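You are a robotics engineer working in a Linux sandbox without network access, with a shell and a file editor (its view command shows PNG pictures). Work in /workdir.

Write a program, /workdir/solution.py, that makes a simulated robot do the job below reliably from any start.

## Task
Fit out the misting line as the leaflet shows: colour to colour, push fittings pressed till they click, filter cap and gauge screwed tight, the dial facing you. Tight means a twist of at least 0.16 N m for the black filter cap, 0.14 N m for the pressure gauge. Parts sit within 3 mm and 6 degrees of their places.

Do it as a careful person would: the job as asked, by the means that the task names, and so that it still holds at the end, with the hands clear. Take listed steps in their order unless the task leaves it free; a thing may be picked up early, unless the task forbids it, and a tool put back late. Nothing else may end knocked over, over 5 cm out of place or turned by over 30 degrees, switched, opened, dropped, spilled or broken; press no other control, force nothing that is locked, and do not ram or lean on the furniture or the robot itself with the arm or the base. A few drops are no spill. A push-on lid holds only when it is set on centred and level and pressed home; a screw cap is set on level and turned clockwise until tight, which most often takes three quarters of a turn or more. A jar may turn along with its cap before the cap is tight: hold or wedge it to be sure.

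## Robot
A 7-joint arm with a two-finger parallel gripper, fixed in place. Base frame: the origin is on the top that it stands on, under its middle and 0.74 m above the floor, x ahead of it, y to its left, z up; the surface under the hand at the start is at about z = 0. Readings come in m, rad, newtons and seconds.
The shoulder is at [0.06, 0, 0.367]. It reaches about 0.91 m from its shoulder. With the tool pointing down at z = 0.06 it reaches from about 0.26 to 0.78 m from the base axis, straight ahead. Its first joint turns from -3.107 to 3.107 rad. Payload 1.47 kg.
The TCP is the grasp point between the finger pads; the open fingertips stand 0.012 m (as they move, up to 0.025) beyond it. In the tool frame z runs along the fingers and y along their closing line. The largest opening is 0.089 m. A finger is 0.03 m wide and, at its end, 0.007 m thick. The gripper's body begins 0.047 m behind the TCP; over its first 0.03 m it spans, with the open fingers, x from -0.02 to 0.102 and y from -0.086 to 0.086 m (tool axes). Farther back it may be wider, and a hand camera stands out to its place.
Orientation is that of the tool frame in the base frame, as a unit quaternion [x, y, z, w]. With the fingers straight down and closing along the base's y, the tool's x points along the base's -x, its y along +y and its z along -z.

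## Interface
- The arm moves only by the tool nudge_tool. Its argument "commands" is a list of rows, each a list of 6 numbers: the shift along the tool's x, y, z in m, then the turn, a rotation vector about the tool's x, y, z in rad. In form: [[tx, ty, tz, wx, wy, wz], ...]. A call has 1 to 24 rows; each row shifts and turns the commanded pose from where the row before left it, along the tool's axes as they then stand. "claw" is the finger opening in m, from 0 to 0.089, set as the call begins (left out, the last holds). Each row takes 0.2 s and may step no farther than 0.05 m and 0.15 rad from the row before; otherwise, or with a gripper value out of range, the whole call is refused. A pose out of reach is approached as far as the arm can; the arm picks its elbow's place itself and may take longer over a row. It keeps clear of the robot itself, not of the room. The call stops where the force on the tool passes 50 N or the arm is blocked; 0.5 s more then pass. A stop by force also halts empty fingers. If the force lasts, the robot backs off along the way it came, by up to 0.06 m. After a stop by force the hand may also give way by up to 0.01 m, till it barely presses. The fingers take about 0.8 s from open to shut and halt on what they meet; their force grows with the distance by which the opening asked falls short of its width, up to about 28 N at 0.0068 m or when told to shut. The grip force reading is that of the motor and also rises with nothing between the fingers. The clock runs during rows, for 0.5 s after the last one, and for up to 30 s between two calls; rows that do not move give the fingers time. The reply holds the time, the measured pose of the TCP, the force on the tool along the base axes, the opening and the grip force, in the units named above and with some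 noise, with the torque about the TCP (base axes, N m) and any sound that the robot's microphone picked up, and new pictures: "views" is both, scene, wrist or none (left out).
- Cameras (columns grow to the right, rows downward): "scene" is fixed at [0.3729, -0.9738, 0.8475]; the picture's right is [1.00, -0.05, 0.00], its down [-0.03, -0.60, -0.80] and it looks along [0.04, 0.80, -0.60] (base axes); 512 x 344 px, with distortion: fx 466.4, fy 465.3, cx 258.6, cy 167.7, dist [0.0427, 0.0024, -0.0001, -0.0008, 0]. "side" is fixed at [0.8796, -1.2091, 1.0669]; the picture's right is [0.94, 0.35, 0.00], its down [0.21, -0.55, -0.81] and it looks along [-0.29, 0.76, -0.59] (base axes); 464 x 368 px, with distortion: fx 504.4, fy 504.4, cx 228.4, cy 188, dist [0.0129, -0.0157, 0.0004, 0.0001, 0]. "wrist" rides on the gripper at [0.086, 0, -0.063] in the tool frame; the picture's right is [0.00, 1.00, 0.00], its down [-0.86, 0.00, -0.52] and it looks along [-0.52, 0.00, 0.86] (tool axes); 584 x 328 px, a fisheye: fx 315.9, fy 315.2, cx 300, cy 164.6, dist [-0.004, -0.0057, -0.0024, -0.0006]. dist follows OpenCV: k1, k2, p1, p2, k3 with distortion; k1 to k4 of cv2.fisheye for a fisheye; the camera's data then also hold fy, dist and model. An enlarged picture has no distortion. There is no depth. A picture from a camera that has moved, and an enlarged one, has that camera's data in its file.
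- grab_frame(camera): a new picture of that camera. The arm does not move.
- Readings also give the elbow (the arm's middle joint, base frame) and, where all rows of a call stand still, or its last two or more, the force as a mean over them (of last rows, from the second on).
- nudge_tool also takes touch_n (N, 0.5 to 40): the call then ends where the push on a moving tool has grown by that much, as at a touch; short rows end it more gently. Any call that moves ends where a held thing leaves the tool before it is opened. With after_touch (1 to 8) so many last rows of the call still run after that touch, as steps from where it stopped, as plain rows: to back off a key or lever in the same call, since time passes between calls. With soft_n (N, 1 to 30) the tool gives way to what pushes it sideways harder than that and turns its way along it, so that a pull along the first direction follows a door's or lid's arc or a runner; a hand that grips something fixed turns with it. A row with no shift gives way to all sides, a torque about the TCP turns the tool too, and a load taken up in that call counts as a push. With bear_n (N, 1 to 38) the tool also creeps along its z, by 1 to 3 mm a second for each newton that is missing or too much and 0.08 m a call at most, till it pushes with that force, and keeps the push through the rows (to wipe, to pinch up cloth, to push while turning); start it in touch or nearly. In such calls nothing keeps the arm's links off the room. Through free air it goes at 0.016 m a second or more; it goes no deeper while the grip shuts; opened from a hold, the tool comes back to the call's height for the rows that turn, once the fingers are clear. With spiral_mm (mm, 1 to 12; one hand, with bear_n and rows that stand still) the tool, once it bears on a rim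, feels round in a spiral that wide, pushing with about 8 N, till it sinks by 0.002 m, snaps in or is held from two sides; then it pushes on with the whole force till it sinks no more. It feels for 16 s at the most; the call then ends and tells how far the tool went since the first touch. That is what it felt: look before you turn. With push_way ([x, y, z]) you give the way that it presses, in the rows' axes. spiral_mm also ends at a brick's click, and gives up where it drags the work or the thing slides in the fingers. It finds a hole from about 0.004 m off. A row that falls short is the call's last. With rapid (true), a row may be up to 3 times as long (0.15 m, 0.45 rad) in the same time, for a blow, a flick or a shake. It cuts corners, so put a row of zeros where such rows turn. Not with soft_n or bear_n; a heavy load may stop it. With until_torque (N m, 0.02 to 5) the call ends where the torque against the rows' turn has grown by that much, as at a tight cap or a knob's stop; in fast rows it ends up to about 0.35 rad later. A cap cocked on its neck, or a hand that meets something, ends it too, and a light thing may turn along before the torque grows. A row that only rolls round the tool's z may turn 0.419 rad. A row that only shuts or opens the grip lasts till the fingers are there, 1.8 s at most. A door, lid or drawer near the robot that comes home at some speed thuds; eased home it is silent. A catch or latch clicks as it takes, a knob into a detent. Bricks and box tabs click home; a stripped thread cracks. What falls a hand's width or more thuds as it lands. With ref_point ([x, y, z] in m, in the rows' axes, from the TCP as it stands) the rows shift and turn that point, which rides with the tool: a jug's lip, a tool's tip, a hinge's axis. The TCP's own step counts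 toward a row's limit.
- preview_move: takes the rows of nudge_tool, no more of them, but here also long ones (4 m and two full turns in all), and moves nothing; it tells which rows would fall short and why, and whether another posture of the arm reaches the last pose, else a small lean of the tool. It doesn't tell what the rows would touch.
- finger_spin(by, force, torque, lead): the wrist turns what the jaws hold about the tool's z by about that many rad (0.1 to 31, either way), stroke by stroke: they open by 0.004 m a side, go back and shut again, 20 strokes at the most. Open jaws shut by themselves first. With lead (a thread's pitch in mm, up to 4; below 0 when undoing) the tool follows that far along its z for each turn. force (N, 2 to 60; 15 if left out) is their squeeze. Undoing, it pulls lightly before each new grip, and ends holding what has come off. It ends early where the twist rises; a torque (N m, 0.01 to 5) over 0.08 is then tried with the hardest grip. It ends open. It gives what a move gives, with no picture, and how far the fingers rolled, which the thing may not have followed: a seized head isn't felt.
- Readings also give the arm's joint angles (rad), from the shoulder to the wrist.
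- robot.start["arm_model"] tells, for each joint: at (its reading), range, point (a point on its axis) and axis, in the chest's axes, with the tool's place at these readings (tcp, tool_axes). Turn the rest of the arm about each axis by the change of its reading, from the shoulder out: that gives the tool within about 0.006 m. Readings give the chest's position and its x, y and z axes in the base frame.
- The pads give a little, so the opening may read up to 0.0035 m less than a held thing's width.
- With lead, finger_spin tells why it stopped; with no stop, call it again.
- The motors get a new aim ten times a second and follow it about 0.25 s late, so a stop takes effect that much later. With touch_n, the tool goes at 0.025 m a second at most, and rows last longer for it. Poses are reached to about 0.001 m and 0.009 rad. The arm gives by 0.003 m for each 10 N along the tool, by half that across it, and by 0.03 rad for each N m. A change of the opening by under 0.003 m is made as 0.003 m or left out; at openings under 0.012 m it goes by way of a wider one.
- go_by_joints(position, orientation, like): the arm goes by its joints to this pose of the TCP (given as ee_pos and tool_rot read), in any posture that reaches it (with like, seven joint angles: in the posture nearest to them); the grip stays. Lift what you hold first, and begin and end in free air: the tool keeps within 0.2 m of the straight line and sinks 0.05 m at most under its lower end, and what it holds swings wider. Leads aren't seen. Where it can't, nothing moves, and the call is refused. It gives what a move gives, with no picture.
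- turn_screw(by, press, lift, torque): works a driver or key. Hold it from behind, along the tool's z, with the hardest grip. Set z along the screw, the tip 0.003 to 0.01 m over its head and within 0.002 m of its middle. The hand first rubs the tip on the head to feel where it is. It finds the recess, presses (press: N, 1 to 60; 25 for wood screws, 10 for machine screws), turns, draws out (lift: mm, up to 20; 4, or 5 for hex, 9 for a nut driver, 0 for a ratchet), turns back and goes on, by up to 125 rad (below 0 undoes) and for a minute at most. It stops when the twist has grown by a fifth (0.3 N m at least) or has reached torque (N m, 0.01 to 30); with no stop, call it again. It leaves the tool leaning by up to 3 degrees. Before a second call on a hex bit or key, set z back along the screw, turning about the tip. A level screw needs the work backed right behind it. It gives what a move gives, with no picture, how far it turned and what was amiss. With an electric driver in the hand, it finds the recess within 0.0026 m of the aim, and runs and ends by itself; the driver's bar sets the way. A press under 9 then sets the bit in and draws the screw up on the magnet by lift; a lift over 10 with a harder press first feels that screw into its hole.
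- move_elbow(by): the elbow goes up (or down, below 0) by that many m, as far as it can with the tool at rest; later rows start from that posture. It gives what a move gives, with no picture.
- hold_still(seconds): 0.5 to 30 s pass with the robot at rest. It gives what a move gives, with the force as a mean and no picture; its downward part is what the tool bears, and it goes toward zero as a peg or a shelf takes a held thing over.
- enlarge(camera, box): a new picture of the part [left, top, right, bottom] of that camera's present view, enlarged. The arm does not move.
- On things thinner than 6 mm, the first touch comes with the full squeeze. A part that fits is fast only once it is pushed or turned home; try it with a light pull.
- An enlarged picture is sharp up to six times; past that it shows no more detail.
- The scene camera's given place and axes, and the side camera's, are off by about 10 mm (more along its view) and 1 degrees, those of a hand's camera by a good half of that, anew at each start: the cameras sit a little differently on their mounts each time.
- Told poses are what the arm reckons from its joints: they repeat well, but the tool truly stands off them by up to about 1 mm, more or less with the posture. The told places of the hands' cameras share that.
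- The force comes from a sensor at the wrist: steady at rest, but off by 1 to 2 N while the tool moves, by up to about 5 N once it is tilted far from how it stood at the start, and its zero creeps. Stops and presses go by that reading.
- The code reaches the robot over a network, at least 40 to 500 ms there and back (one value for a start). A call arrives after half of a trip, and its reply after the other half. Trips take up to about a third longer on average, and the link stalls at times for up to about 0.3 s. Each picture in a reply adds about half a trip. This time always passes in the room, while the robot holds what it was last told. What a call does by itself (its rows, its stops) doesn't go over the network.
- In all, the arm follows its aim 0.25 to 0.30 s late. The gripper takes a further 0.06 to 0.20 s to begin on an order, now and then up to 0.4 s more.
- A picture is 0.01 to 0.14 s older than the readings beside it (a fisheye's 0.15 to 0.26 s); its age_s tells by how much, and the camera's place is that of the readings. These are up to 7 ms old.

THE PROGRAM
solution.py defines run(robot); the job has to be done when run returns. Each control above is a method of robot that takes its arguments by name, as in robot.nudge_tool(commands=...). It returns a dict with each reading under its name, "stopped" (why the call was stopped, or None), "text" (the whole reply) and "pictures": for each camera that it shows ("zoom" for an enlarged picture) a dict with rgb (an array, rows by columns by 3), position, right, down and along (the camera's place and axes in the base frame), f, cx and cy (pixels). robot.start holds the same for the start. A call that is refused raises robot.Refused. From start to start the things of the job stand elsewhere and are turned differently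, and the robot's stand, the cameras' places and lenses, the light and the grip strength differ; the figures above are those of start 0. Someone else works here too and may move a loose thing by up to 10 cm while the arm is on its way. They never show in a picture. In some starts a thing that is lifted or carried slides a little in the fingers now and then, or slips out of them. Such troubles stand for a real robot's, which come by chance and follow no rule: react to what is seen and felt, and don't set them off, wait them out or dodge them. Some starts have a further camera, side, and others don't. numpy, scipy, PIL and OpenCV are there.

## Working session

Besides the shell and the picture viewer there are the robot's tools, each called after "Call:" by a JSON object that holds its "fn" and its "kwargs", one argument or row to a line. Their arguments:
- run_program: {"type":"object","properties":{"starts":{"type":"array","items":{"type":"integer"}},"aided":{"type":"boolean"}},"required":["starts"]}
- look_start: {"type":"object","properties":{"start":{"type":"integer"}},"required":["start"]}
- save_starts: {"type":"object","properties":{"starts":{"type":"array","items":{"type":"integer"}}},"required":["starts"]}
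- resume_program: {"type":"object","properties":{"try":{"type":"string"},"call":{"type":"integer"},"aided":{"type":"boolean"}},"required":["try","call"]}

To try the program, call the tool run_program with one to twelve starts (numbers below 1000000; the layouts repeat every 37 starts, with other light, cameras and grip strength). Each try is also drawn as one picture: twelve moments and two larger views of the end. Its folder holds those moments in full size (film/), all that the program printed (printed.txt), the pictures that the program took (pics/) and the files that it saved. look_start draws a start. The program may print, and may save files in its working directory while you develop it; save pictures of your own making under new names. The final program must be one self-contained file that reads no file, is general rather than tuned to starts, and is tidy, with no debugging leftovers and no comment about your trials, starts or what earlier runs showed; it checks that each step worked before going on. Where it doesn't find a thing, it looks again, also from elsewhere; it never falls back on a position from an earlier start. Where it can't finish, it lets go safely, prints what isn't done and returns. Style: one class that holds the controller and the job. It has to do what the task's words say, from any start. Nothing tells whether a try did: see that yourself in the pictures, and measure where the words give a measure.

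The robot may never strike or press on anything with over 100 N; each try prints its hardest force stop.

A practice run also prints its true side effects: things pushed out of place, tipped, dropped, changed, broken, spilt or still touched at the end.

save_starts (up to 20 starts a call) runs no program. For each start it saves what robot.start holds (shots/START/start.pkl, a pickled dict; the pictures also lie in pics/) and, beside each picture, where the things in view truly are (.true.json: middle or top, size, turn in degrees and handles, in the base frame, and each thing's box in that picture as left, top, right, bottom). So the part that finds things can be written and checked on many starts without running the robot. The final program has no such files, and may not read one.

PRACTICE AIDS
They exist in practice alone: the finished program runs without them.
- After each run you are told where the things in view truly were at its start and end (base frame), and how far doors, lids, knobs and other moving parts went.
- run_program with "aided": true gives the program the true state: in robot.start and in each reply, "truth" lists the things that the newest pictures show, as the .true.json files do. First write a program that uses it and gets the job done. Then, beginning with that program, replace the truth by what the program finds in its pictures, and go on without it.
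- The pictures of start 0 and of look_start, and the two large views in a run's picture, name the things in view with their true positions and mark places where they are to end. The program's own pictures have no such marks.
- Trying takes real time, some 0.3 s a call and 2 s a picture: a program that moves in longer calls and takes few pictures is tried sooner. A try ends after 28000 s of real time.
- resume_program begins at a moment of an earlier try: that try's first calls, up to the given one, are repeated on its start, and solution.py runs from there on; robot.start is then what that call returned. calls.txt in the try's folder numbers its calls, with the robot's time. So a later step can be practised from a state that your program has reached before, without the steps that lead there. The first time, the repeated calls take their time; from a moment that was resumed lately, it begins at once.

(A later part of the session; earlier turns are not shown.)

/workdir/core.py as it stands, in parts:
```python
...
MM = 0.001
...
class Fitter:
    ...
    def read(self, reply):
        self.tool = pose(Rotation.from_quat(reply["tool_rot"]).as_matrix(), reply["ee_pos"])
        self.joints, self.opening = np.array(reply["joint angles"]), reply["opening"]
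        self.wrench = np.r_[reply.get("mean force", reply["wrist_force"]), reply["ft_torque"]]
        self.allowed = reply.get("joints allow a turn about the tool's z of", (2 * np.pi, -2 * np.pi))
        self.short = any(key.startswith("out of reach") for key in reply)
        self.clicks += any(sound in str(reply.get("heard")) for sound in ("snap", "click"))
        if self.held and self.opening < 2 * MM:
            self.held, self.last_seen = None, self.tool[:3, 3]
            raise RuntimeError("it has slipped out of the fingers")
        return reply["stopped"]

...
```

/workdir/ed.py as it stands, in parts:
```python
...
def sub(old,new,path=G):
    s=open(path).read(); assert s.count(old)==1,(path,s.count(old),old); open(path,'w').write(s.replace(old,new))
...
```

```bash
cd /workdir && python3 lv.py 44 751 "^> fit yellow valve" 32 | cut -c1-230; echo; python3 lv.py 44 771 "^> fit knob" 40 | cut -c1-230
```

```text
> fit yellow valve
CHECKPOINT yellow valve 838
> fetch yellow valve
> pick yellow valve
#839 n {claw: 0.04,[still]} [398.5 -68.6 193.6] F [0.25,-0.05,-0.35] op 0.04
#840 n {[0,0,-20]} [398.7 -68.4 214.4] F [0.0,0.0,-0.9] op 0.04
#841 J [ 429.6 -119.9 220.1] F [0.2,-0.3,-0.4] op 0.04
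#842 J [ 452.2 -181.7 222.5] F [0.0,-0.3,-0.6] op 0.04
#843 J [ 481.5 -238.6 204.1] F [0.2,-0.2,-0.4] op 0.04
#844 J [ 506. -296.9 181.2] F [-0.3,-0.3,-0.5] op 0.04
#845 n {[-49.5,0.1,86.8]} [ 505.5 -297.3  81.1] F [0.2,-0.1,-0.5] op 0.04
fit yellow valve m0.94 s0.98 [ 489.5 -316.4  12.9] [0.48 0.87 0.00]
#848 n {t6,[-10.9,4.6,16.6]} [ 502. -293.7  61.9] F [0.1,-0.6,-0.8] op 0.04
#849 n {t6,[-15.2,-0.2,26.6]} [ 502.1 -294.5  30.7] F [0.0,-0.4,-0.4] op 0.04
#850 n {t6,[0,0.1,-0.3]} [ 502.3 -294.2  30.7] F [0.0,-0.4,-0.5] op 0.04
#851 n {t6,[0.1,0.2,-0.3]} [ 502. -294.1  31.8] F [0.2,-0.3,-0.5] op 0.04
#852 n {claw: 0.0,[still]} [ 502. -294.1  31.7] F [0.21,-0.27,-0.46] op25.9
#853 n {t15,[15.1,0,-25.9]} [ 502.1 -293.9  61.6] F [0.2,-0.3,-0.7] op25.9
fit yellow valve m0.91 s0.90 [ 489. -315.9  42.7] [0.49 0.87 0.00]
HELD yellow valve (x1.4 d2.9) (x-9.4 d9.1) -> (x0.9 d2.5) (x-9.9 d8.8) moved 1.4 mm 0.00 rad down [-0.5 -0.  0.86] op25.9
> set_in yellow valve
> present yellow valve
#855 n {[60.3,0.1,-103.7]} [ 502.5 -293.8 181.3] F [0.4,-0.7,-0.4] op25.9
#856 J [ 507.4 -242.1 209.1] F [0.0,-0.1,-0.4] op 0.0 the held thing left the tool; the commanded pose is now the measured one {heard: thud}
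! travel it has slipped out of the fingers
! present it has slipped out of the fingers
! set_in it has slipped out of the fingers
> search
> look_at 0.35
#857 J [ 530.8 -207.9 252.3] F [0.1,-0.5,-0.5] op 0.0 {heard: thud,thud}
#858 n {[0.3,0.2,0.3]} [ 529.7 -208.1 252.2] F [0.0,-0.5,-0.5] op 0.0
> look_at 0.5

> fit knob
CHECKPOINT knob 426
> fetch knob
> pick knob
#427 n {claw: 0.05,[still]} [364.6 284.4 117.1] F [-0.24,-0.22,0.87] op51.2
#428 n {[0,-0.2,-60]} [364.3 284. 177.5] F [-0.1,-0.5,0.8] op51.2
#429 J [270.6 421.8 172.9] F [-0.2,-0.2,0.8] op51.2
#430 J [110.9 535. 184.6] F [-0.2,-0.3,0.9] op51.2
#431 n {[0.8,0.8,100.2]} [110. 535.2 83.9] F [-0.2,-0.2,0.9] op51.2
fit knob m0.93 s0.93 [115.2 535.9 -0.1] [ 0.00 -0.   1.  ]
#434 n {t6,[-1.1,0.8,19.6]} [111. 536.  64.4] F [-0.4,0.0,0.9] op51.2
#435 n {t6,[-0.1,0,30.1]} [110.8 536.8 34.6] F [-0.2,-0.1,1.0] op51.2
#436 n {t6,[-0.2,-0.4,0.1]} [111.8 535.9 34.5] F [-0.6,-0.4,0.6] op51.2
#437 n {t6,[0.3,0,0.1]} [111.7 536.  34.5] F [-0.3,-0.2,1.0] op51.2
#438 n {claw: 0.0,[still]} [111.7 536.  34.6] F [-0.33,-0.2,0.93] op35.6
#439 n {t15,[-0.2,-0.1,-30]} [110.7 535.5 64.2] F [-0.4,-0.3,0.4] op35.6
fit knob m0.62 s0.79 [114.1 535.9 29.9] [ 0.00 -0.00 1.  ]
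HELD knob (x-4.0 d3.4) (x-4.0 d12.9) -> (x-3.1 d3.5) (x-3.2 d13.0) moved 1.0 mm 0.01 rad down [0.01 0.  1. ] op35.6
> set_in knob
> present knob
#441 n {[-0.7,-0.5,-120]} [111.3 536.1 184.6] F [0.0,-0.7,0.5] op19.2 STOP the held thing left the tool; the {heard: thud}
! travel the hand is caught
! present the hand is caught
! set_in the hand is caught
> set_in knob
> present knob
#442 J [168.4 488.4 181.3] F [-0.7,-0.2,0.4] op 0.0
! travel it has slipped out of the fingers
! present it has slipped out of the fingers
! set_in it has slipped out of the fingers
> search
> look_at 0.35
#443 J [195.6 491.1 207.4] F [-0.9,-0.5,0.2] op 0.0
#444 J [208.5 496.5 252.7] F [-0.9,-0.7,-0.6] op 0.0
#445 n {[0,0.1,0.3]} [208.5 496.4 252.4] F [-0.5,-0.8,-0.8] op 0.0
> look_at 0.5
#447 J [219.1 341.7 402.2] F [-0.3,-0.6,-1.0] op 0.0
#448 n {[-0.3,0.1,-0.1]} [219. 342. 402.1] F [-0.4,-0.8,-1.1] op 0.0
> identify
fit knob m0.55 s0.31 [-11.4 539.1 18.2] [-0.91 0.39 -0.  ]
```

View /workdir/runs/044_start751/film.png

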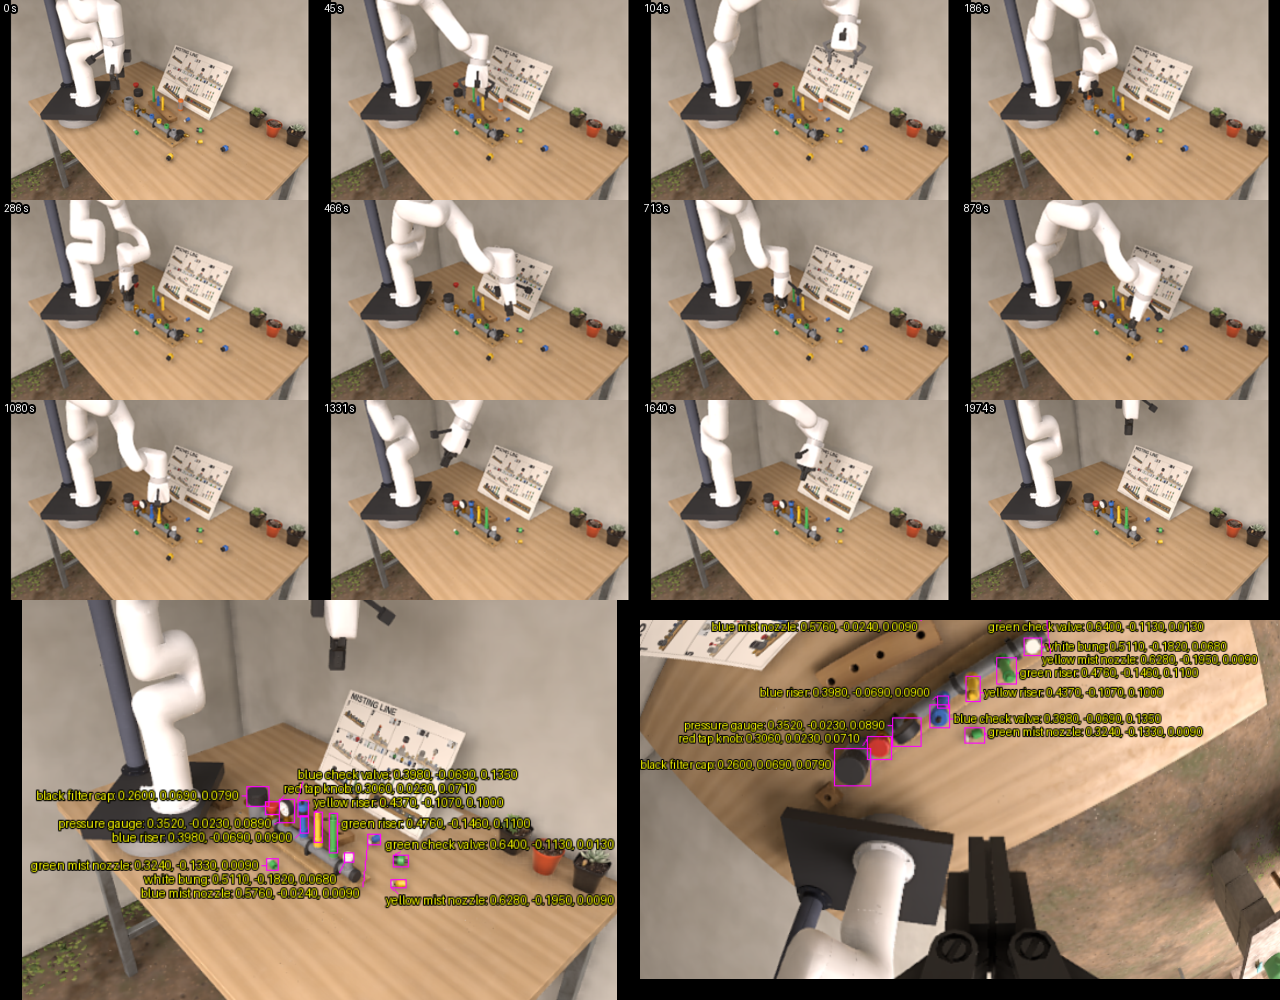

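```bash
cd /workdir && grep -H "left the tool" runs/*/log.txt | sed -E 's/\{.*\} \[/[/' | sed -E 's/F \[.*\] op/op/' | cut -c1-170; grep -h "hardest\|force passed\|force on the tool" runs/04[2-4]*/log.txt | cut -c1-250 | head -20
```

```text
runs/026_start4/log.txt:  #1090 t1793 nudge [ 519.3 -408.9   76.5] op 0.0 stopped in row 5: the held thing left the tool; the commanded pose is now the measured one 
runs/026_start8/log.txt:  #354 t579 nudge [352.2  48.  121.2] op 0.018 stopped in row 13: the held thing left the tool; the commanded pose is now the measured one 
runs/026_start9/log.txt:  #1267 t2205 go_by [450.9  86.6 351. ] op 0.0 the held thing left the tool; the commanded pose is now the measured one {'heard': 'thud'}
runs/026_start9/log.txt:  #2284 t3794 nudge [ 447.6 -226.8   81.4] op 0.0 stopped in row 5: the held thing left the tool; the commanded pose is now the measured one 
runs/028_start7/log.txt:  #457 t766 nudge [388.1 275.2  65.2] op 0.0 stopped in row 3: the held thing left the tool; the commanded pose is now the measured one 
runs/029_start31/log.txt:  #922 t1462 nudge [656.8 373.3 141.8] op 0.0 stopped in row 4: the held thing left the tool; the commanded pose is now the measured one 
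runs/029_start31/log.txt:  #1171 t1810 go_by [496.  125.1 183.5] op 0.0 the held thing left the tool; the commanded pose is now the measured one {'heard': 'thud'}
runs/031_start19/log.txt:  #918 t1514 nudge [ 687.7 -113.7  180.3] op 0.0 stopped in row 5: the held thing left the tool; the commanded pose is now the measured one {'hea
runs/032_start10/log.txt:  #933 t1413 go_by [332.3  51.4 267.8] op 0.0 the held thing left the tool; the commanded pose is now the measured one {'heard': 'thud'}
runs/035_start4/log.txt:  #1056 t1622 go_by [ 764.7 -211.2  209.6] op 0.0 the held thing left the tool; the commanded pose is now the measured one {'heard': 'thud'}
runs/039_start539/log.txt:  #2323 t3798 go_by [211.2 -95.1  95.4] op 0.0 the held thing left the tool; the commanded pose is now the measured one 
runs/042_start741/log.txt:  #1032 t1689 nudge [ 460.9 -219.3   81.9] op 0.0 stopped in row 4: the held thing left the tool; the commanded pose is now the measured one {'h
runs/042_start747/log.txt:  #916 t1286 nudge [647.1  41.8 180.1] op 0.0 stopped in row 5: the held thing left the tool; the commanded pose is now the measured one 
runs/044_start751/log.txt:  #856 t1307 go_by [ 507.4 -242.1  209.1] op 0.0 the held thing left the tool; the commanded pose is now the measured one {'heard': 'thud'}
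runs/044_start771/log.txt:  #441 t735 nudge [111.3 536.1 184.6] op 0.0192 stopped in row 6: the held thing left the tool; the commanded pose is now the measured one {'hea
  #130 t256 nudge {'touch_n': 2, 'sum': [-0.0, 0.1, 35.5, 0.0, 0.0, 0.0]} [261.4 140.2 151.7] F [-0.4, 0.2, 0.2] [-0.03, -0.01, -0.01] op 0.03 stopped in row 5: the force on the tool changed by as much as was asked; the commanded pose now lies on the
  #135 t267 nudge {'touch_n': 2, 'sum': [-0.0, 0.0, 14.8, 0.0, 0.0, 0.0]} [261.3 139.8 108.9] F [-0.3, 0.3, -0.2] [0.0, 0.04, 0.01] op 0.03 stopped in row 5: the force on the tool changed by as much as was asked; the commanded pose now lies on the ro
  #139 t272 nudge {'touch_n': 2, 'sum': [-0.0, 0.0, 7.2, 0.0, 0.0, 0.0]} [261.3 139.8 101.7] F [-0.2, 0.2, -0.2] [-0.02, -0.03, 0.0] op 0.03 stopped in row 5: the force on the tool changed by as much as was asked; the commanded pose now lies on the r
  #152 t292 nudge {'touch_n': 2, 'sum': [0.0, -0.0, 10.0, 0.0, 0.0, 0.0]} [261.2 140.3 112.4] F [0.0, 0.4, -0.1] [-0.05, 0.0, 0.01] op 0.0 stopped in row 5: the force on the tool changed by as much as was asked; the commanded pose now lies on the row
  #184 t333 nudge {'touch_n': 2, 'sum': [-0.0, 0.1, 29.3, 0.0, 0.0, 0.0]} [260.6 140.6 103.5] F [0.0, 0.1, -0.1] [-0.03, 0.05, 0.0] op 0.0548 stopped in row 13: the force on the tool changed by as much as was asked; the commanded pose now lies on the
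  #258 t498 nudge {'touch_n': 2, 'sum': [-0.0, 0.0, 10.4, 0.0, 0.0, 0.0]} [260.6 140.4 119.6] F [-0.2, 0.5, 0.3] [-0.04, -0.01, 0.0] op 0.0 stopped in row 5: the force on the tool changed by as much as was asked; the commanded pose now lies on the ro
  #308 t566 nudge {'touch_n': 2, 'sum': [-16.0, -0.0, -0.0, 0.0, 0.0, 0.0]} [352.6  30.4 105.2] F [-0.2, 0.6, 0.5] [-0.01, -0.01, -0.02] op 0.044 stopped in row 9: the force on the tool changed by as much as was asked; the commanded pose now lies on 
  #331 t599 nudge {'touch_n': 6, 'sum': [0.0, 0.0, -4.0, 0.0, 0.0, 0.0]} [352.8  48.  119.3] F [-0.2, 0.6, -0.1] [-0.09, -0.03, 0.0] op 0.0181 stopped in row 2: the force on the tool changed by as much as was asked; the commanded pose now lies on the
  #338 t613 nudge {'touch_n': 2, 'sum': [0.0, -0.0, 12.0, 0.0, 0.0, 0.0]} [352.3  48.2 119.5] F [-0.5, 0.5, 0.1] [-0.06, -0.02, 0.02] op 0.0181 stopped in row 5: the force on the tool changed by as much as was asked; the commanded pose now lies on th
  #412 t762 nudge {'touch_n': 2, 'sum': [0.0, 0.0, 10.0, 0.0, 0.0, 0.0]} [353.3  47.8 148.5] F [-1.0, 0.6, 0.8] [-0.08, -0.09, 0.0] op 0.0 stopped in row 4: the force on the tool changed by as much as was asked; the commanded pose now lies on the row
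  #454 t815 nudge {'touch_n': 2, 'sum': [3.9, 0.0, 14.6, 0.0, 0.0, 0.0]} [308.4  93.8 102.8] F [-0.7, 0.4, 0.3] [-0.05, -0.09, 0.02] op 0.0355 stopped in row 4: the force on the tool changed by as much as was asked; the commanded pose now lies on the
  #461 t825 nudge {'touch_n': 2, 'sum': [2.0, 0.0, 7.6, 0.0, 0.0, 0.0]} [307.2  94.   93.9] F [-1.0, 0.4, 0.5] [-0.07, -0.11, 0.02] op 0.0355 stopped in row 7: the force on the tool changed by as much as was asked; the commanded pose now lies on the 
  #474 t843 nudge {'touch_n': 2, 'sum': [-0.0, -0.0, 10.9, 0.0, 0.0, 0.0]} [307.4  93.6 108.9] F [-0.4, 0.4, 0.4] [-0.05, -0.07, 0.01] op 0.0 stopped in row 5: the force on the tool changed by as much as was asked; the commanded pose now lies on the 
  #510 t890 nudge {'touch_n': 2, 'sum': [0.0, 0.1, 16.6, 0.0, 0.0, 0.0]} [ 512.3 -110.8  101.8] F [-0.3, 0.5, 0.1] [-0.09, -0.08, 0.01] op 0.0215 stopped in row 5: the force on the tool changed by as much as was asked; the commanded pose now lies on 
  #546 t937 nudge {'touch_n': 2, 'sum': [0.0, -0.0, 10.5, 0.0, 0.0, 0.0]} [ 512.4 -111.4  105.9] F [-0.6, 0.7, 0.4] [-0.08, -0.05, 0.02] op 0.0 stopped in row 4: the force on the tool changed by as much as was asked; the commanded pose now lies on th
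  #586 t989 nudge {'touch_n': 2, 'sum': [-0.1, 0.1, 17.7, 0.0, 0.0, 0.0]} [398.9   3.  125.9] F [-0.4, 0.2, -0.2] [-0.08, -0.08, 0.01] op 0.0163 stopped in row 4: the force on the tool changed by as much as was asked; the commanded pose now lies on t
  #594 t999 nudge {'touch_n': 2, 'sum': [-0.0, 0.0, 7.1, 0.0, 0.0, 0.0]} [397.8   2.6 115.5] F [-0.3, 0.4, -0.1] [-0.06, -0.07, 0.01] op 0.0163 stopped in row 4: the force on the tool changed by as much as was asked; the commanded pose now lies on th
  #608 t1019 nudge {'touch_n': 2, 'sum': [-0.0, -0.0, 10.8, 0.0, 0.0, 0.0]} [399.    1.7 152.9] F [-0.5, 0.4, -0.1] [-0.06, -0.08, 0.01] op 0.0 stopped in row 4: the force on the tool changed by as much as was asked; the commanded pose now lies on th
  #645 t1066 nudge {'touch_n': 2, 'sum': [0.1, 0.1, 17.1, 0.0, 0.0, 0.0]} [437.2 -36.3 134.7] F [-0.2, 0.3, 0.1] [-0.04, -0.03, 0.01] op 0.0163 stopped in row 12: the force on the tool changed by as much as was asked; the commanded pose now lies on t
  #659 t1086 nudge {'touch_n': 2, 'sum': [-0.0, -0.0, 10.3, 0.0, 0.0, 0.0]} [437.9 -37.6 172.9] F [-0.3, 0.3, 0.3] [-0.03, -0.04, 0.01] op 0.0 stopped in row 5: the force on the tool changed by as much as was asked; the commanded pose now lies on the
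```

```bash
cd /workdir && python3 - <<'E'
from ed import *
sub('''        if self.held and self.opening < 2 * MM:
''','''        gone = "left the tool" in str(reply["stopped"])
        if self.held and self.opening < (self.held.width - 3 * MM if gone else 2 * MM):
''')
E
python3 - <<'E'
import re
for f in ('/workdir/src/d_vision.py','/workdir/src/e_robot.py'):
    s=open(f).read(); print(f, repr(s[:60]), repr(s[-40:]))
E
cat build.sh; ./build.sh; grep -n -B1 -A3 -P '^$' core.py | awk 'BEGIN{n=0} /^[0-9]+:$/{n++; if(n==3)print "3 blanks at",$0; next} {n=0}'
```

```text
/workdir/src/d_vision.py '# ----------------------------------------------------------' 'rn screw(x[:6]), line @ screw(x[6:])\n\n\n\n'
/workdir/src/e_robot.py '# ----------------------------------------------------------' ']\n    return joints[best], cost[best]\n\n\n'
#!/bin/bash
cd /workdir; python3 - <<'P'
import glob
open('core.py','w').write(''.join(open(f).read() for f in sorted(glob.glob('src/[a-z]_*.py'))).rstrip()+'\n')
P
python3 lint.py
3 blanks at 795:
```

```bash
cd /workdir && python3 - <<'E'
f='/workdir/src/d_vision.py'; s=open(f).read(); open(f,'w').write(s.rstrip()+'\n\n\n')
E
./build.sh; cp core.py solution.py; cp core.py final_045.py; rm -rf src_045; cp -r src src_045; grep -n "open(\|import " solution.py
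```

```text
7:import itertools
8:from contextlib import suppress
9:from functools import lru_cache
10:from types import SimpleNamespace
12:import cv2
13:import numpy as np
14:from scipy.spatial import ConvexHull
15:from scipy.spatial.transform import Rotation
```

Call:
{"fn": "run_program", "kwargs": {
  "starts": [1110,1113,1116,1119,1122,1125,1128,1131,1134,1137,1140,1143]
}}

```text
start 1110: the program ran to its end; ended at 1663 s after 1148 calls; force stops 0; side effects: none; picture: runs/045_start1110/film.png
truly, at the start (base frame, m): filter screen middle [0.322, 0.163, 0.033], turned -127.0 degrees; black filter cap middle [0.311, 0.347, 0.016], turned 86.0 degrees; pressure gauge middle [0.331, 0.011, 0.021], turned -148.0 degrees; red tap knob middle [0.452, 0.231, 0.013], turned -164.0 degrees; white bung middle [0.333, 0.232, 0.013], turned 130.0 degrees; blue riser middle [0.443, 0.13, 0.046], turned -43.0 degrees; yellow riser middle [0.48, 0.096, 0.056], turned -43.0 degrees; green riser middle [0.407, 0.164, 0.066], turned -43.0 degrees; blue check valve middle [0.429, -0.239, 0.013], turned 124.0 degrees; yellow check valve middle [0.625, -0.143, 0.013], turned -10.0 degrees; green check valve middle [0.545, -0.236, 0.013], turned -113.0 degrees; blue mist nozzle middle [0.591, -0.06, 0.009], turned -174.0 degrees; yellow mist nozzle middle [0.71, 0.003, 0.009], turned 9.0 degrees; green mist nozzle middle [0.661, -0.053, 0.009], turned 119.0 degrees; misting leaflet middle [0.612, 0.272, 0.133], turned -45.0 degrees; riser holder middle [0.473, 0.103, 0.011], turned -43.0 degrees
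truly, at the end (base frame, m): filter screen middle [0.26, 0.14, 0.055], turned -126.0 degrees; black filter cap middle [0.26, 0.14, 0.079], turned 73.0 degrees; pressure gauge middle [0.352, 0.048, 0.089], turned -45.0 degrees; red tap knob middle [0.306, 0.094, 0.071], turned -150.0 degrees; white bung middle [0.511, -0.111, 0.067], turned 86.0 degrees; blue riser middle [0.398, 0.002, 0.09], turned -72.0 degrees; yellow riser middle [0.437, -0.037, 0.1], turned -59.0 degrees; green riser middle [0.476, -0.076, 0.11], turned -72.0 degrees; blue check valve middle [0.398, 0.002, 0.135], turned 44.0 degrees; yellow check valve middle [0.437, -0.037, 0.155], turned -135.0 degrees; green check valve middle [0.476, -0.076, 0.175], turned 45.0 degrees; blue mist nozzle middle [0.398, 0.002, 0.16], turned 90.0 degrees; yellow mist nozzle middle [0.437, -0.037, 0.18], turned -135.0 degrees; green mist nozzle middle [0.476, -0.076, 0.2], turned -90.0 degrees; riser holder middle [0.473, 0.103, 0.011], turned -43.0 degrees
The misting line is fitted out.

start 1113: the program ran to its end; ended at 1740 s after 1222 calls; force stops 0; side effects: none; picture: runs/045_start1113/film.png
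truly, at the start (base frame, m): filter screen middle [0.43, 0.07, 0.033], turned -124.0 degrees; black filter cap middle [0.165, -0.177, 0.016], turned 97.0 degrees; pressure gauge middle [0.493, -0.198, 0.01], turned -128.0 degrees; red tap knob middle [0.399, 0.005, 0.013], turned 8.0 degrees; white bung middle [0.495, -0.028, 0.013], turned 35.0 degrees; blue riser middle [0.384, -0.138, 0.046], turned -84.0 degrees; yellow riser middle [0.389, -0.188, 0.056], turned -84.0 degrees; green riser middle [0.379, -0.089, 0.066], turned -84.0 degrees; blue check valve middle [0.565, -0.411, 0.013], turned -117.0 degrees; yellow check valve middle [0.469, -0.469, 0.013], turned -169.0 degrees; green check valve middle [0.436, -0.406, 0.013], turned -114.0 degrees; blue mist nozzle middle [0.352, -0.443, 0.009], turned 165.0 degrees; yellow mist nozzle middle [0.187, -0.445, 0.009], turned -124.0 degrees; green mist nozzle middle [0.136, -0.3, 0.009], turned 133.0 degrees
truly, at the end (base frame, m): filter screen middle [0.283, 0.015, 0.055], turned 56.0 degrees; black filter cap middle [0.283, 0.015, 0.079], turned 131.0 degrees; pressure gauge middle [0.283, -0.115, 0.089], turned -90.0 degrees; red tap knob middle [0.283, -0.05, 0.071], turned -66.0 degrees; white bung middle [0.283, -0.34, 0.067], turned -10.0 degrees; blue riser middle [0.283, -0.18, 0.09], turned -102.0 degrees; yellow riser middle [0.283, -0.235, 0.1], turned -99.0 degrees; green riser middle [0.283, -0.29, 0.11], turned -115.0 degrees; blue check valve middle [0.283, -0.18, 0.135], turned -3.0 degrees; yellow check valve middle [0.283, -0.235, 0.155], turned -171.0 degrees; green check valve middle [0.283, -0.29, 0.175], turned -17.0 degrees; blue mist nozzle middle [0.283, -0.18, 0.16], turned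 45.0 degrees; yellow mist nozzle middle [0.283, -0.235, 0.18], turned 180.0 degrees; green mist nozzle middle [0.283, -0.29, 0.2], turned 180.0 degrees; riser holder middle [0.389, -0.178, 0.011], turned -84.0 degrees
yellow valve: it has slipped out of the fingers
yellow valve: it has slipped out of the fingers
The misting line is fitted out.

start 1116: the program ran to its end; ended at 1785 s after 1193 calls; force stops 1, the hardest at 50 N; side effects: none; picture: runs/045_start1116/film.png
truly, at the start (base frame, m): filter screen middle [0.251, 0.441, 0.033], turned 134.0 degrees; black filter cap middle [0.336, 0.212, 0.016], turned 114.0 degrees; pressure gauge middle [0.453, 0.155, 0.01], turned 51.0 degrees; red tap knob middle [0.178, 0.272, 0.013], turned 172.0 degrees; white bung middle [0.408, 0.348, 0.013], turned -109.0 degrees; blue riser middle [0.495, 0.063, 0.046], turned -34.0 degrees; yellow riser middle [0.536, 0.035, 0.056], turned -34.0 degrees; green riser middle [0.454, 0.091, 0.066], turned -34.0 degrees; blue check valve middle [0.554, -0.153, 0.013], turned 94.0 degrees; yellow check valve middle [0.675, -0.145, 0.013], turned 64.0 degrees; green check valve middle [0.319, -0.049, 0.013], turned 120.0 degrees; blue mist nozzle middle [0.507, -0.192, 0.009], turned 133.0 degrees; yellow mist nozzle middle [0.403, -0.149, 0.009], turned 50.0 degrees; green mist nozzle middle [0.588, -0.243, 0.009], turned -14.0 degrees; riser holder middle [0.528, 0.04, 0.011], turned -34.0 degrees
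truly, at the end (base frame, m): filter screen middle [0.26, 0.14, 0.055], turned 104.0 degrees; black filter cap middle [0.26, 0.14, 0.079], turned 130.0 degrees; pressure gauge middle [0.352, 0.048, 0.089], turned -45.0 degrees; red tap knob middle [0.306, 0.094, 0.071], turned 96.0 degrees; white bung middle [0.511, -0.111, 0.067], turned 176.0 degrees; blue riser middle [0.398, 0.002, 0.09], turned -34.0 degrees; yellow riser middle [0.437, -0.037, 0.1], turned -49.0 degrees; green riser middle [0.476, -0.076, 0.11], turned -63.0 degrees; blue check valve middle [0.398, 0.002, 0.135], turned 134.0 degrees; yellow check valve middle [0.437, -0.037, 0.155], turned 45.0 degrees; green check valve middle [0.476, -0.076, 0.175], turned -90.0 degrees; blue mist nozzle middle [0.398, 0.002, 0.16], turned 105.0 degrees; yellow mist nozzle middle [0.437, -0.037, 0.18], turned -135.0 degrees; green mist nozzle middle [0.476, -0.076, 0.2], turned -90.0 degrees; riser holder middle [0.528, 0.04, 0.011], turned -34.0 degrees; misting leaflet middle [0.62, 0.198, 0.133], turned -45.0 degrees
The misting line is fitted out.

start 1119: the program ran to its end; ended at 1867 s after 1263 calls; force stops 0; side effects: none; picture: runs/045_start1119/film.png
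truly, at the start (base frame, m): filter screen middle [0.237, 0.373, 0.033], turned 5.0 degrees; black filter cap middle [0.121, 0.35, 0.016], turned 174.0 degrees; pressure gauge middle [0.287, 0.195, 0.014], turned 14.0 degrees; red tap knob middle [0.229, 0.053, 0.013], turned 110.0 degrees; white bung middle [0.178, 0.301, 0.013], turned 52.0 degrees; blue riser middle [0.361, 0.248, 0.046], turned -41.0 degrees; yellow riser middle [0.399, 0.216, 0.056], turned -41.0 degrees; green riser middle [0.323, 0.281, 0.066], turned -41.0 degrees; blue check valve middle [0.426, -0.154, 0.013], turned 162.0 degrees; yellow check valve middle [0.512, 0.008, 0.013], turned 131.0 degrees; green check valve middle [0.398, 0.081, 0.013], turned -34.0 degrees; blue mist nozzle middle [0.621, -0.03, 0.009], turned -70.0 degrees; yellow mist nozzle middle [0.567, 0.028, 0.009], turned 126.0 degrees; green mist nozzle middle [0.564, 0.177, 0.009], turned -44.0 degrees; misting leaflet middle [0.455, 0.42, 0.133], turned -49.0 degrees; riser holder middle [0.391, 0.222, 0.011], turned -41.0 degrees
truly, at the end (base frame, m): filter screen middle [0.189, 0.211, 0.055], turned 50.0 degrees; black filter cap middle [0.19, 0.211, 0.079], turned -156.0 degrees; pressure gauge middle [0.281, 0.119, 0.089], turned -45.0 degrees; red tap knob middle [0.235, 0.165, 0.071], turned -175.0 degrees; white bung middle [0.441, -0.04, 0.067], turned 97.0 degrees; blue riser middle [0.327, 0.073, 0.09], turned -70.0 degrees; yellow riser middle [0.366, 0.034, 0.1], turned -72.0 degrees; green riser middle [0.405, -0.005, 0.11], turned -85.0 degrees; blue check valve middle [0.327, 0.073, 0.135], turned 89.0 degrees; yellow check valve middle [0.366, 0.034, 0.155], turned 45.0 degrees; green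 check valve middle [0.405, -0.005, 0.175], turned 134.0 degrees; blue mist nozzle middle [0.327, 0.073, 0.16], turned 90.0 degrees; yellow mist nozzle middle [0.366, 0.034, 0.18], turned 30.0 degrees; green mist nozzle middle [0.405, -0.005, 0.2], turned 30.0 degrees; riser holder middle [0.391, 0.222, 0.011], turned -41.0 degrees
cap: the hand has no room to turn
The misting line is fitted out.

start 1122: the program ran to its end; ended at 1742 s after 1197 calls; force stops 0; side effects: none; picture: runs/045_start1122/film.png
truly, at the start (base frame, m): filter screen middle [0.365, 0.327, 0.033], turned 10.0 degrees; black filter cap middle [0.305, 0.283, 0.016], turned -121.0 degrees; pressure gauge middle [0.334, 0.015, 0.022], turned -141.0 degrees; red tap knob middle [0.16, 0.342, 0.013], turned 43.0 degrees; white bung middle [0.294, -0.046, 0.013], turned 12.0 degrees; blue riser middle [0.417, 0.182, 0.046], turned -46.0 degrees; yellow riser middle [0.452, 0.146, 0.056], turned -46.0 degrees; green riser middle [0.383, 0.218, 0.066], turned -46.0 degrees; blue check valve middle [0.433, 0.05, 0.013], turned 97.0 degrees; yellow check valve middle [0.306, -0.121, 0.013], turned -90.0 degrees; green check valve middle [0.34, -0.082, 0.013], turned 131.0 degrees; blue mist nozzle middle [0.77, -0.009, 0.009], turned -37.0 degrees; yellow mist nozzle middle [0.526, 0.003, 0.009], turned 35.0 degrees; green mist nozzle middle [0.538, -0.142, 0.009], turned 80.0 degrees; riser holder middle [0.445, 0.153, 0.011], turned -46.0 degrees; misting leaflet middle [0.588, 0.305, 0.133], turned -45.0 degrees
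truly, at the end (base frame, m): filter screen middle [0.224, 0.175, 0.055], turned -5.0 degrees; black filter cap middle [0.225, 0.175, 0.079], turned -106.0 degrees; pressure gauge middle [0.317, 0.083, 0.089], turned -45.0 degrees; red tap knob middle [0.271, 0.129, 0.071], turned 44.0 degrees; white bung middle [0.476, -0.076, 0.067], turned 18.0 degrees; blue riser middle [0.363, 0.037, 0.09], turned -77.0 degrees; yellow riser middle [0.402, -0.001, 0.1], turned -62.0 degrees; green riser middle [0.441, -0.04, 0.11], turned -92.0 degrees; blue check valve middle [0.363, 0.037, 0.135], turned 69.0 degrees; yellow check valve middle [0.402, -0.001, 0.155], turned -144.0 degrees; green check valve middle [0.441, -0.04, 0.175], turned -75.0 degrees; blue mist nozzle middle [0.363, 0.037, 0.16], turned 102.0 degrees; yellow mist nozzle middle [0.402, -0.001, 0.18], turned -120.0 degrees; green mist nozzle middle [0.441, -0.04, 0.2], turned -75.0 degrees; riser holder middle [0.444, 0.153, 0.011], turned -46.0 degrees
The misting line is fitted out.

start 1125: the program ran to its end; ended at 1798 s after 1201 calls; force stops 0; side effects: none; picture: runs/045_start1125/film.png
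truly, at the start (base frame, m): filter screen middle [0.351, -0.183, 0.033], turned 29.0 degrees; black filter cap middle [0.174, -0.145, 0.016], turned 154.0 degrees; pressure gauge middle [0.202, -0.457, 0.01], turned -104.0 degrees; red tap knob middle [0.377, 0.005, 0.013], turned -127.0 degrees; white bung middle [0.205, -0.021, 0.013], turned -167.0 degrees; blue riser middle [0.421, -0.125, 0.046], turned -87.0 degrees; yellow riser middle [0.424, -0.175, 0.056], turned -87.0 degrees; green riser middle [0.418, -0.075, 0.066], turned -87.0 degrees; blue check valve middle [0.425, -0.441, 0.013], turned -30.0 degrees; yellow check valve middle [0.102, -0.187, 0.013], turned 65.0 degrees; green check valve middle [0.386, -0.315, 0.013], turned 116.0 degrees; blue mist nozzle middle [0.304, -0.486, 0.009], turned -97.0 degrees; yellow mist nozzle middle [0.37, -0.423, 0.009], turned 68.0 degrees; green mist nozzle middle [0.068, -0.254, 0.009], turned 57.0 degrees
truly, at the end (base frame, m): filter screen middle [0.282, 0.015, 0.055], turned 59.0 degrees; black filter cap middle [0.283, 0.015, 0.079], turned 140.0 degrees; pressure gauge middle [0.283, -0.115, 0.089], turned -90.0 degrees; red tap knob middle [0.283, -0.05, 0.071], turned -112.0 degrees; white bung middle [0.283, -0.34, 0.067], turned -89.0 degrees; blue riser middle [0.283, -0.18, 0.09], turned -116.0 degrees; yellow riser middle [0.283, -0.235, 0.1], turned -102.0 degrees; green riser middle [0.283, -0.29, 0.11], turned -132.0 degrees; blue check valve middle [0.283, -0.18, 0.135], turned 15.0 degrees; yellow check valve middle [0.283, -0.235, 0.155], turned -1.0 degrees; green check valve middle [0.283, -0.29, 0.175], turned -2.0 degrees; blue mist nozzle middle [0.283, -0.18, 0.16], turned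 45.0 degrees; yellow mist nozzle middle [0.283, -0.235, 0.18], turned -165.0 degrees; green mist nozzle middle [0.283, -0.29, 0.2], turned -180.0 degrees; riser holder middle [0.423, -0.165, 0.011], turned -87.0 degrees
The misting line is fitted out.

start 1128: the program ran to its end; ended at 2130 s after 1343 calls; force stops 1, the hardest at 50 N; side effects: none; picture: runs/045_start1128/film.png
truly, at the start (base frame, m): filter screen middle [0.295, 0.077, 0.033], turned 90.0 degrees; black filter cap middle [0.399, -0.178, 0.016], turned -73.0 degrees; pressure gauge middle [0.477, -0.282, 0.01], turned -2.0 degrees; red tap knob middle [0.502, 0.005, 0.013], turned 155.0 degrees; white bung middle [0.419, 0.006, 0.013], turned -68.0 degrees; blue riser middle [0.431, -0.329, 0.046], turned -70.0 degrees; yellow riser middle [0.448, -0.376, 0.056], turned -70.0 degrees; green riser middle [0.413, -0.283, 0.066], turned -69.0 degrees; blue check valve middle [0.449, -0.538, 0.013], turned -150.0 degrees; yellow check valve middle [0.369, -0.563, 0.013], turned -133.0 degrees; green check valve middle [0.1, -0.433, 0.013], turned 121.0 degrees; blue mist nozzle middle [0.35, -0.255, 0.009], turned -90.0 degrees; yellow mist nozzle middle [0.343, -0.386, 0.009], turned 24.0 degrees; green mist nozzle middle [0.438, -0.66, 0.009], turned 37.0 degrees; riser holder middle [0.445, -0.367, 0.011], turned -70.0 degrees; misting leaflet middle [0.632, -0.3, 0.133], turned -90.0 degrees
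truly, at the end (base frame, m): filter screen middle [0.283, -0.135, 0.055], turned 45.0 degrees; black filter cap middle [0.283, -0.135, 0.079], turned -73.0 degrees; pressure gauge middle [0.283, -0.265, 0.089], turned -90.0 degrees; red tap knob middle [0.283, -0.2, 0.071], turned 163.0 degrees; white bung middle [0.283, -0.49, 0.067], turned -140.0 degrees; blue riser middle [0.283, -0.33, 0.09], turned -84.0 degrees; yellow riser middle [0.283, -0.385, 0.1], turned -85.0 degrees; green riser middle [0.283, -0.44, 0.11], turned -99.0 degrees; blue check valve middle [0.283, -0.33, 0.135], turned 180.0 degrees; yellow check valve middle [0.283, -0.385, 0.155], turned 0.0 degrees; green check valve middle [0.283, -0.44, 0.175], turned -150.0 degrees; blue mist nozzle middle [0.283, -0.33, 0.16], turned 167.0 degrees; yellow mist nozzle middle [0.283, -0.385, 0.18], turned -78.0 degrees; green mist nozzle middle [0.283, -0.44, 0.2], turned -177.0 degrees; riser holder middle [0.445, -0.367, 0.011], turned -70.0 degrees
yellow nozzle: there is no room for the fingers
yellow nozzle: it had to be slid out into the open
The misting line is fitted out.

start 1131: the program ran to its end; ended at 2110 s after 1400 calls; force stops 0; side effects: none; picture: runs/045_start1131/film.png
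truly, at the start (base frame, m): filter screen middle [0.229, 0.254, 0.033], turned 86.0 degrees; black filter cap middle [0.311, 0.363, 0.016], turned -1.0 degrees; pressure gauge middle [0.426, -0.166, 0.021], turned 116.0 degrees; red tap knob middle [0.128, 0.271, 0.013], turned 104.0 degrees; white bung middle [0.163, 0.35, 0.013], turned 135.0 degrees; blue riser middle [0.417, 0.096, 0.046], turned -57.0 degrees; yellow riser middle [0.444, 0.054, 0.056], turned -57.0 degrees; green riser middle [0.39, 0.139, 0.066], turned -57.0 degrees; blue check valve middle [0.687, -0.142, 0.013], turned 96.0 degrees; yellow check valve middle [0.279, -0.087, 0.013], turned -26.0 degrees; green check valve middle [0.212, -0.167, 0.013], turned 151.0 degrees; blue mist nozzle middle [0.28, -0.271, 0.009], turned 100.0 degrees; yellow mist nozzle middle [0.673, -0.245, 0.009], turned 58.0 degrees; green mist nozzle middle [0.515, -0.099, 0.009], turned 117.0 degrees; misting leaflet middle [0.584, 0.213, 0.133], turned -43.0 degrees; riser holder middle [0.438, 0.063, 0.011], turned -57.0 degrees
truly, at the end (base frame, m): filter screen middle [0.189, 0.139, 0.055], turned -64.0 degrees; black filter cap middle [0.19, 0.14, 0.079], turned 148.0 degrees; pressure gauge middle [0.281, 0.048, 0.089], turned -46.0 degrees; red tap knob middle [0.235, 0.094, 0.071], turned 30.0 degrees; white bung middle [0.441, -0.111, 0.067], turned 45.0 degrees; blue riser middle [0.327, 0.002, 0.09], turned -73.0 degrees; yellow riser middle [0.366, -0.037, 0.1], turned -72.0 degrees; green riser middle [0.405, -0.076, 0.11], turned -88.0 degrees; blue check valve middle [0.327, 0.002, 0.135], turned 44.0 degrees; yellow check valve middle [0.366, -0.037, 0.155], turned -137.0 degrees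; green check valve middle [0.405, -0.076, 0.175], turned -136.0 degrees; blue mist nozzle middle [0.327, 0.002, 0.16], turned -108.0 degrees; yellow mist nozzle middle [0.366, -0.037, 0.18], turned -134.0 degrees; green mist nozzle middle [0.405, -0.076, 0.2], turned -47.0 degrees; riser holder middle [0.438, 0.063, 0.011], turned -57.0 degrees; misting leaflet middle [0.584, 0.213, 0.133], turned -43.0 degrees
cap: the hand has no room to turn
cap: the hand has no room to turn
cap: the hand has no room to turn
cap: the hand has no room to turn
cap: the hand has no room to turn
cap: the hand has no room to turn
cap: the hand has no room to turn
cap: the hand has no room to turn
The misting line is fitted out.

start 1134: the program ran to its end; ended at 2089 s after 1234 calls; force stops 0; side effects: none; picture: runs/045_start1134/film.png
truly, at the start (base frame, m): filter screen middle [0.506, 0.134, 0.033], turned -23.0 degrees; black filter cap middle [0.1, 0.325, 0.016], turned -59.0 degrees; pressure gauge middle [0.252, -0.091, 0.01], turned 91.0 degrees; red tap knob middle [0.229, 0.298, 0.013], turned 143.0 degrees; white bung middle [0.155, 0.211, 0.013], turned -130.0 degrees; blue riser middle [0.399, 0.085, 0.046], turned -32.0 degrees; yellow riser middle [0.442, 0.058, 0.056], turned -32.0 degrees; green riser middle [0.357, 0.111, 0.066], turned -32.0 degrees; blue check valve middle [0.548, 0.078, 0.013], turned 3.0 degrees; yellow check valve middle [0.611, -0.132, 0.013], turned -104.0 degrees; green check valve middle [0.412, -0.233, 0.013], turned -3.0 degrees; blue mist nozzle middle [0.582, -0.045, 0.009], turned -15.0 degrees; yellow mist nozzle middle [0.561, -0.083, 0.009], turned 136.0 degrees; green mist nozzle middle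 [0.655, -0.22, 0.009], turned 102.0 degrees; misting leaflet middle [0.588, 0.235, 0.133], turned -45.0 degrees; riser holder middle [0.433, 0.064, 0.011], turned -32.0 degrees
truly, at the end (base frame, m): filter screen middle [0.225, 0.105, 0.055], turned -158.0 degrees; black filter cap middle [0.225, 0.105, 0.079], turned 136.0 degrees; pressure gauge middle [0.317, 0.013, 0.089], turned -45.0 degrees; red tap knob middle [0.271, 0.059, 0.071], turned -23.0 degrees; white bung middle [0.476, -0.146, 0.067], turned -172.0 degrees; blue riser middle [0.363, -0.033, 0.09], turned -47.0 degrees; yellow riser middle [0.402, -0.072, 0.1], turned -47.0 degrees; green riser middle [0.441, -0.111, 0.11], turned -62.0 degrees; blue check valve middle [0.363, -0.033, 0.135], turned 45.0 degrees; yellow check valve middle [0.402, -0.072, 0.155], turned 47.0 degrees; green check valve middle [0.441, -0.111, 0.175], turned 44.0 degrees; blue mist nozzle middle [0.363, -0.033, 0.16], turned 90.0 degrees; yellow mist nozzle middle [0.402, -0.072, 0.18], turned -135.0 degrees; green mist nozzle middle [0.441, -0.111, 0.2], turned -75.0 degrees; riser holder middle [0.433, 0.064, 0.011], turned -32.0 degrees
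bung: it can't be made out from here and needs a look from elsewhere
bung: the grip has failed
The misting line is fitted out.

start 1137: the program ran to its end; ended at 1758 s after 1290 calls; force stops 0; side effects: none; picture: runs/045_start1137/film.png
truly, at the start (base frame, m): filter screen middle [0.687, 0.084, 0.033], turned 153.0 degrees; black filter cap middle [0.392, 0.169, 0.016], turned 68.0 degrees; pressure gauge middle [0.309, -0.287, 0.01], turned 72.0 degrees; red tap knob middle [0.62, 0.389, 0.013], turned 173.0 degrees; white bung middle [0.697, 0.184, 0.013], turned 131.0 degrees; blue riser middle [0.579, 0.043, 0.046], turned -135.0 degrees; yellow riser middle [0.544, 0.007, 0.056], turned -135.0 degrees; green riser middle [0.615, 0.078, 0.066], turned -135.0 degrees; blue check valve middle [0.3, 0.138, 0.013], turned 117.0 degrees; yellow check valve middle [0.626, -0.011, 0.013], turned -14.0 degrees; green check valve middle [0.234, 0.041, 0.013], turned -135.0 degrees; blue mist nozzle middle [0.457, -0.104, 0.009], turned -159.0 degrees; yellow mist nozzle middle [0.212, -0.277, 0.009], turned 143.0 degrees; green mist nozzle middle [0.16, -0.189, 0.009], turned -121.0 degrees; potted green houseleek middle [0.493, -0.465, 0.05], turned -140.0 degrees; potted brown haworthia middle [0.416, -0.522, 0.04], turned -133.0 degrees
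truly, at the end (base frame, m): filter screen middle [0.599, 0.199, 0.055], turned 168.0 degrees; black filter cap middle [0.6, 0.199, 0.079], turned 53.0 degrees; pressure gauge middle [0.508, 0.107, 0.089], turned -138.0 degrees; red tap knob middle [0.554, 0.153, 0.071], turned 83.0 degrees; white bung middle [0.349, -0.052, 0.067], turned 124.0 degrees; blue riser middle [0.462, 0.061, 0.09], turned -135.0 degrees; yellow riser middle [0.423, 0.023, 0.1], turned -136.0 degrees; green riser middle [0.384, -0.016, 0.11], turned -150.0 degrees; blue check valve middle [0.462, 0.061, 0.135], turned 120.0 degrees; yellow check valve middle [0.423, 0.023, 0.155], turned 134.0 degrees; green check valve middle [0.384, -0.016, 0.175], turned -135.0 degrees; blue mist nozzle middle [0.462, 0.061, 0.16], turned 94.0 degrees; yellow mist nozzle middle [0.423, 0.023, 0.18], turned 119.0 degrees; green mist nozzle middle [0.384, -0.016, 0.2], turned -62.0 degrees; riser holder middle [0.551, 0.014, 0.011], turned -135.0 degrees
The misting line is fitted out.

start 1140: the program ran to its end; ended at 2015 s after 1250 calls; force stops 0; side effects: none; picture: runs/045_start1140/film.png
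truly, at the start (base frame, m): filter screen middle [0.338, 0.148, 0.033], turned -145.0 degrees; black filter cap middle [0.335, 0.242, 0.016], turned -55.0 degrees; pressure gauge middle [0.647, -0.184, 0.01], turned 133.0 degrees; red tap knob middle [0.154, 0.388, 0.013], turned -169.0 degrees; white bung middle [0.182, 0.26, 0.013], turned -17.0 degrees; blue riser middle [0.481, 0.091, 0.046], turned -47.0 degrees; yellow riser middle [0.515, 0.055, 0.056], turned -47.0 degrees; green riser middle [0.447, 0.127, 0.066], turned -47.0 degrees; blue check valve middle [0.403, -0.127, 0.013], turned -119.0 degrees; yellow check valve middle [0.671, 0.049, 0.013], turned 32.0 degrees; green check valve middle [0.332, -0.141, 0.013], turned -120.0 degrees; blue mist nozzle middle [0.47, 0.011, 0.009], turned 116.0 degrees; yellow mist nozzle middle [0.604, -0.181, 0.009], turned -144.0 degrees; green mist nozzle middle [0.419, 0.072, 0.009], turned -42.0 degrees
truly, at the end (base frame, m): filter screen middle [0.26, 0.14, 0.055], turned -130.0 degrees; black filter cap middle [0.26, 0.14, 0.079], turned -4.0 degrees; pressure gauge middle [0.352, 0.048, 0.089], turned -44.0 degrees; red tap knob middle [0.306, 0.094, 0.071], turned 71.0 degrees; white bung middle [0.511, -0.111, 0.067], turned -91.0 degrees; blue riser middle [0.398, 0.002, 0.09], turned -62.0 degrees; yellow riser middle [0.437, -0.037, 0.1], turned -62.0 degrees; green riser middle [0.476, -0.076, 0.11], turned -76.0 degrees; blue check valve middle [0.398, 0.002, 0.135], turned -135.0 degrees; yellow check valve middle [0.437, -0.037, 0.155], turned 30.0 degrees; green check valve middle [0.476, -0.076, 0.175], turned -105.0 degrees; blue mist nozzle middle [0.398, 0.002, 0.16], turned -124.0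 degrees; yellow mist nozzle middle [0.437, -0.037, 0.18], turned -134.0 degrees; green mist nozzle middle [0.476, -0.076, 0.2], turned -35.0 degrees; riser holder middle [0.509, 0.062, 0.011], turned -47.0 degrees
green nozzle: it can't be made out from here and needs a look from elsewhere
green nozzle: it is not where it was
The misting line is fitted out.

start 1143: the program ran to its end; ended at 2044 s after 1218 calls; force stops 0; side effects: none; picture: runs/045_start1143/film.png
truly, at the start (base frame, m): filter screen middle [0.458, 0.138, 0.033], turned -16.0 degrees; black filter cap middle [0.328, 0.175, 0.016], turned -53.0 degrees; pressure gauge middle [0.693, -0.131, 0.01], turned 105.0 degrees; red tap knob middle [0.279, -0.147, 0.013], turned -170.0 degrees; white bung middle [0.16, 0.251, 0.013], turned 87.0 degrees; blue riser middle [0.425, 0.049, 0.046], turned -36.0 degrees; yellow riser middle [0.466, 0.02, 0.056], turned -36.0 degrees; green riser middle [0.385, 0.079, 0.066], turned -36.0 degrees; blue check valve middle [0.616, -0.008, 0.013], turned -79.0 degrees; yellow check valve middle [0.513, -0.331, 0.013], turned -56.0 degrees; green check valve middle [0.271, -0.293, 0.013], turned -158.0 degrees; blue mist nozzle middle [0.565, 0.034, 0.009], turned 96.0 degrees; yellow mist nozzle middle [0.445, -0.198, 0.009], turned 172.0 degrees; green mist nozzle middle [0.358, -0.22, 0.009], turned -50.0 degrees; riser holder middle [0.458, 0.026, 0.011], turned -36.0 degrees; misting leaflet middle [0.641, 0.174, 0.133], turned -46.0 degrees
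truly, at the end (base frame, m): filter screen middle [0.26, 0.069, 0.055], turned 179.0 degrees; black filter cap middle [0.26, 0.069, 0.079], turned 164.0 degrees; pressure gauge middle [0.352, -0.023, 0.089], turned -44.0 degrees; red tap knob middle [0.306, 0.023, 0.071], turned -155.0 degrees; white bung middle [0.511, -0.182, 0.067], turned -3.0 degrees; blue riser middle [0.398, -0.069, 0.09], turned -52.0 degrees; yellow riser middle [0.437, -0.107, 0.1], turned -51.0 degrees; green riser middle [0.476, -0.146, 0.11], turned -67.0 degrees; blue check valve middle [0.398, -0.069, 0.135], turned -134.0 degrees; yellow check valve middle [0.437, -0.107, 0.155], turned 45.0 degrees; green check valve middle [0.476, -0.146, 0.175], turned -105.0 degrees; blue mist nozzle middle [0.398, -0.069, 0.16], turned 90.0 degrees; yellow mist nozzle middle [0.437, -0.108, 0.18], turned 124.0 degrees; green mist nozzle middle [0.476, -0.146, 0.2], turned -105.0 degrees; riser holder middle [0.458, 0.026, 0.011], turned -37.0 degrees; misting leaflet middle [0.641, 0.174, 0.133], turned -46.0 degrees
yellow nozzle: there is no room for the fingers
yellow nozzle: it had to be slid out into the open
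gauge: it is not where it was
The misting line is fitted out.
```

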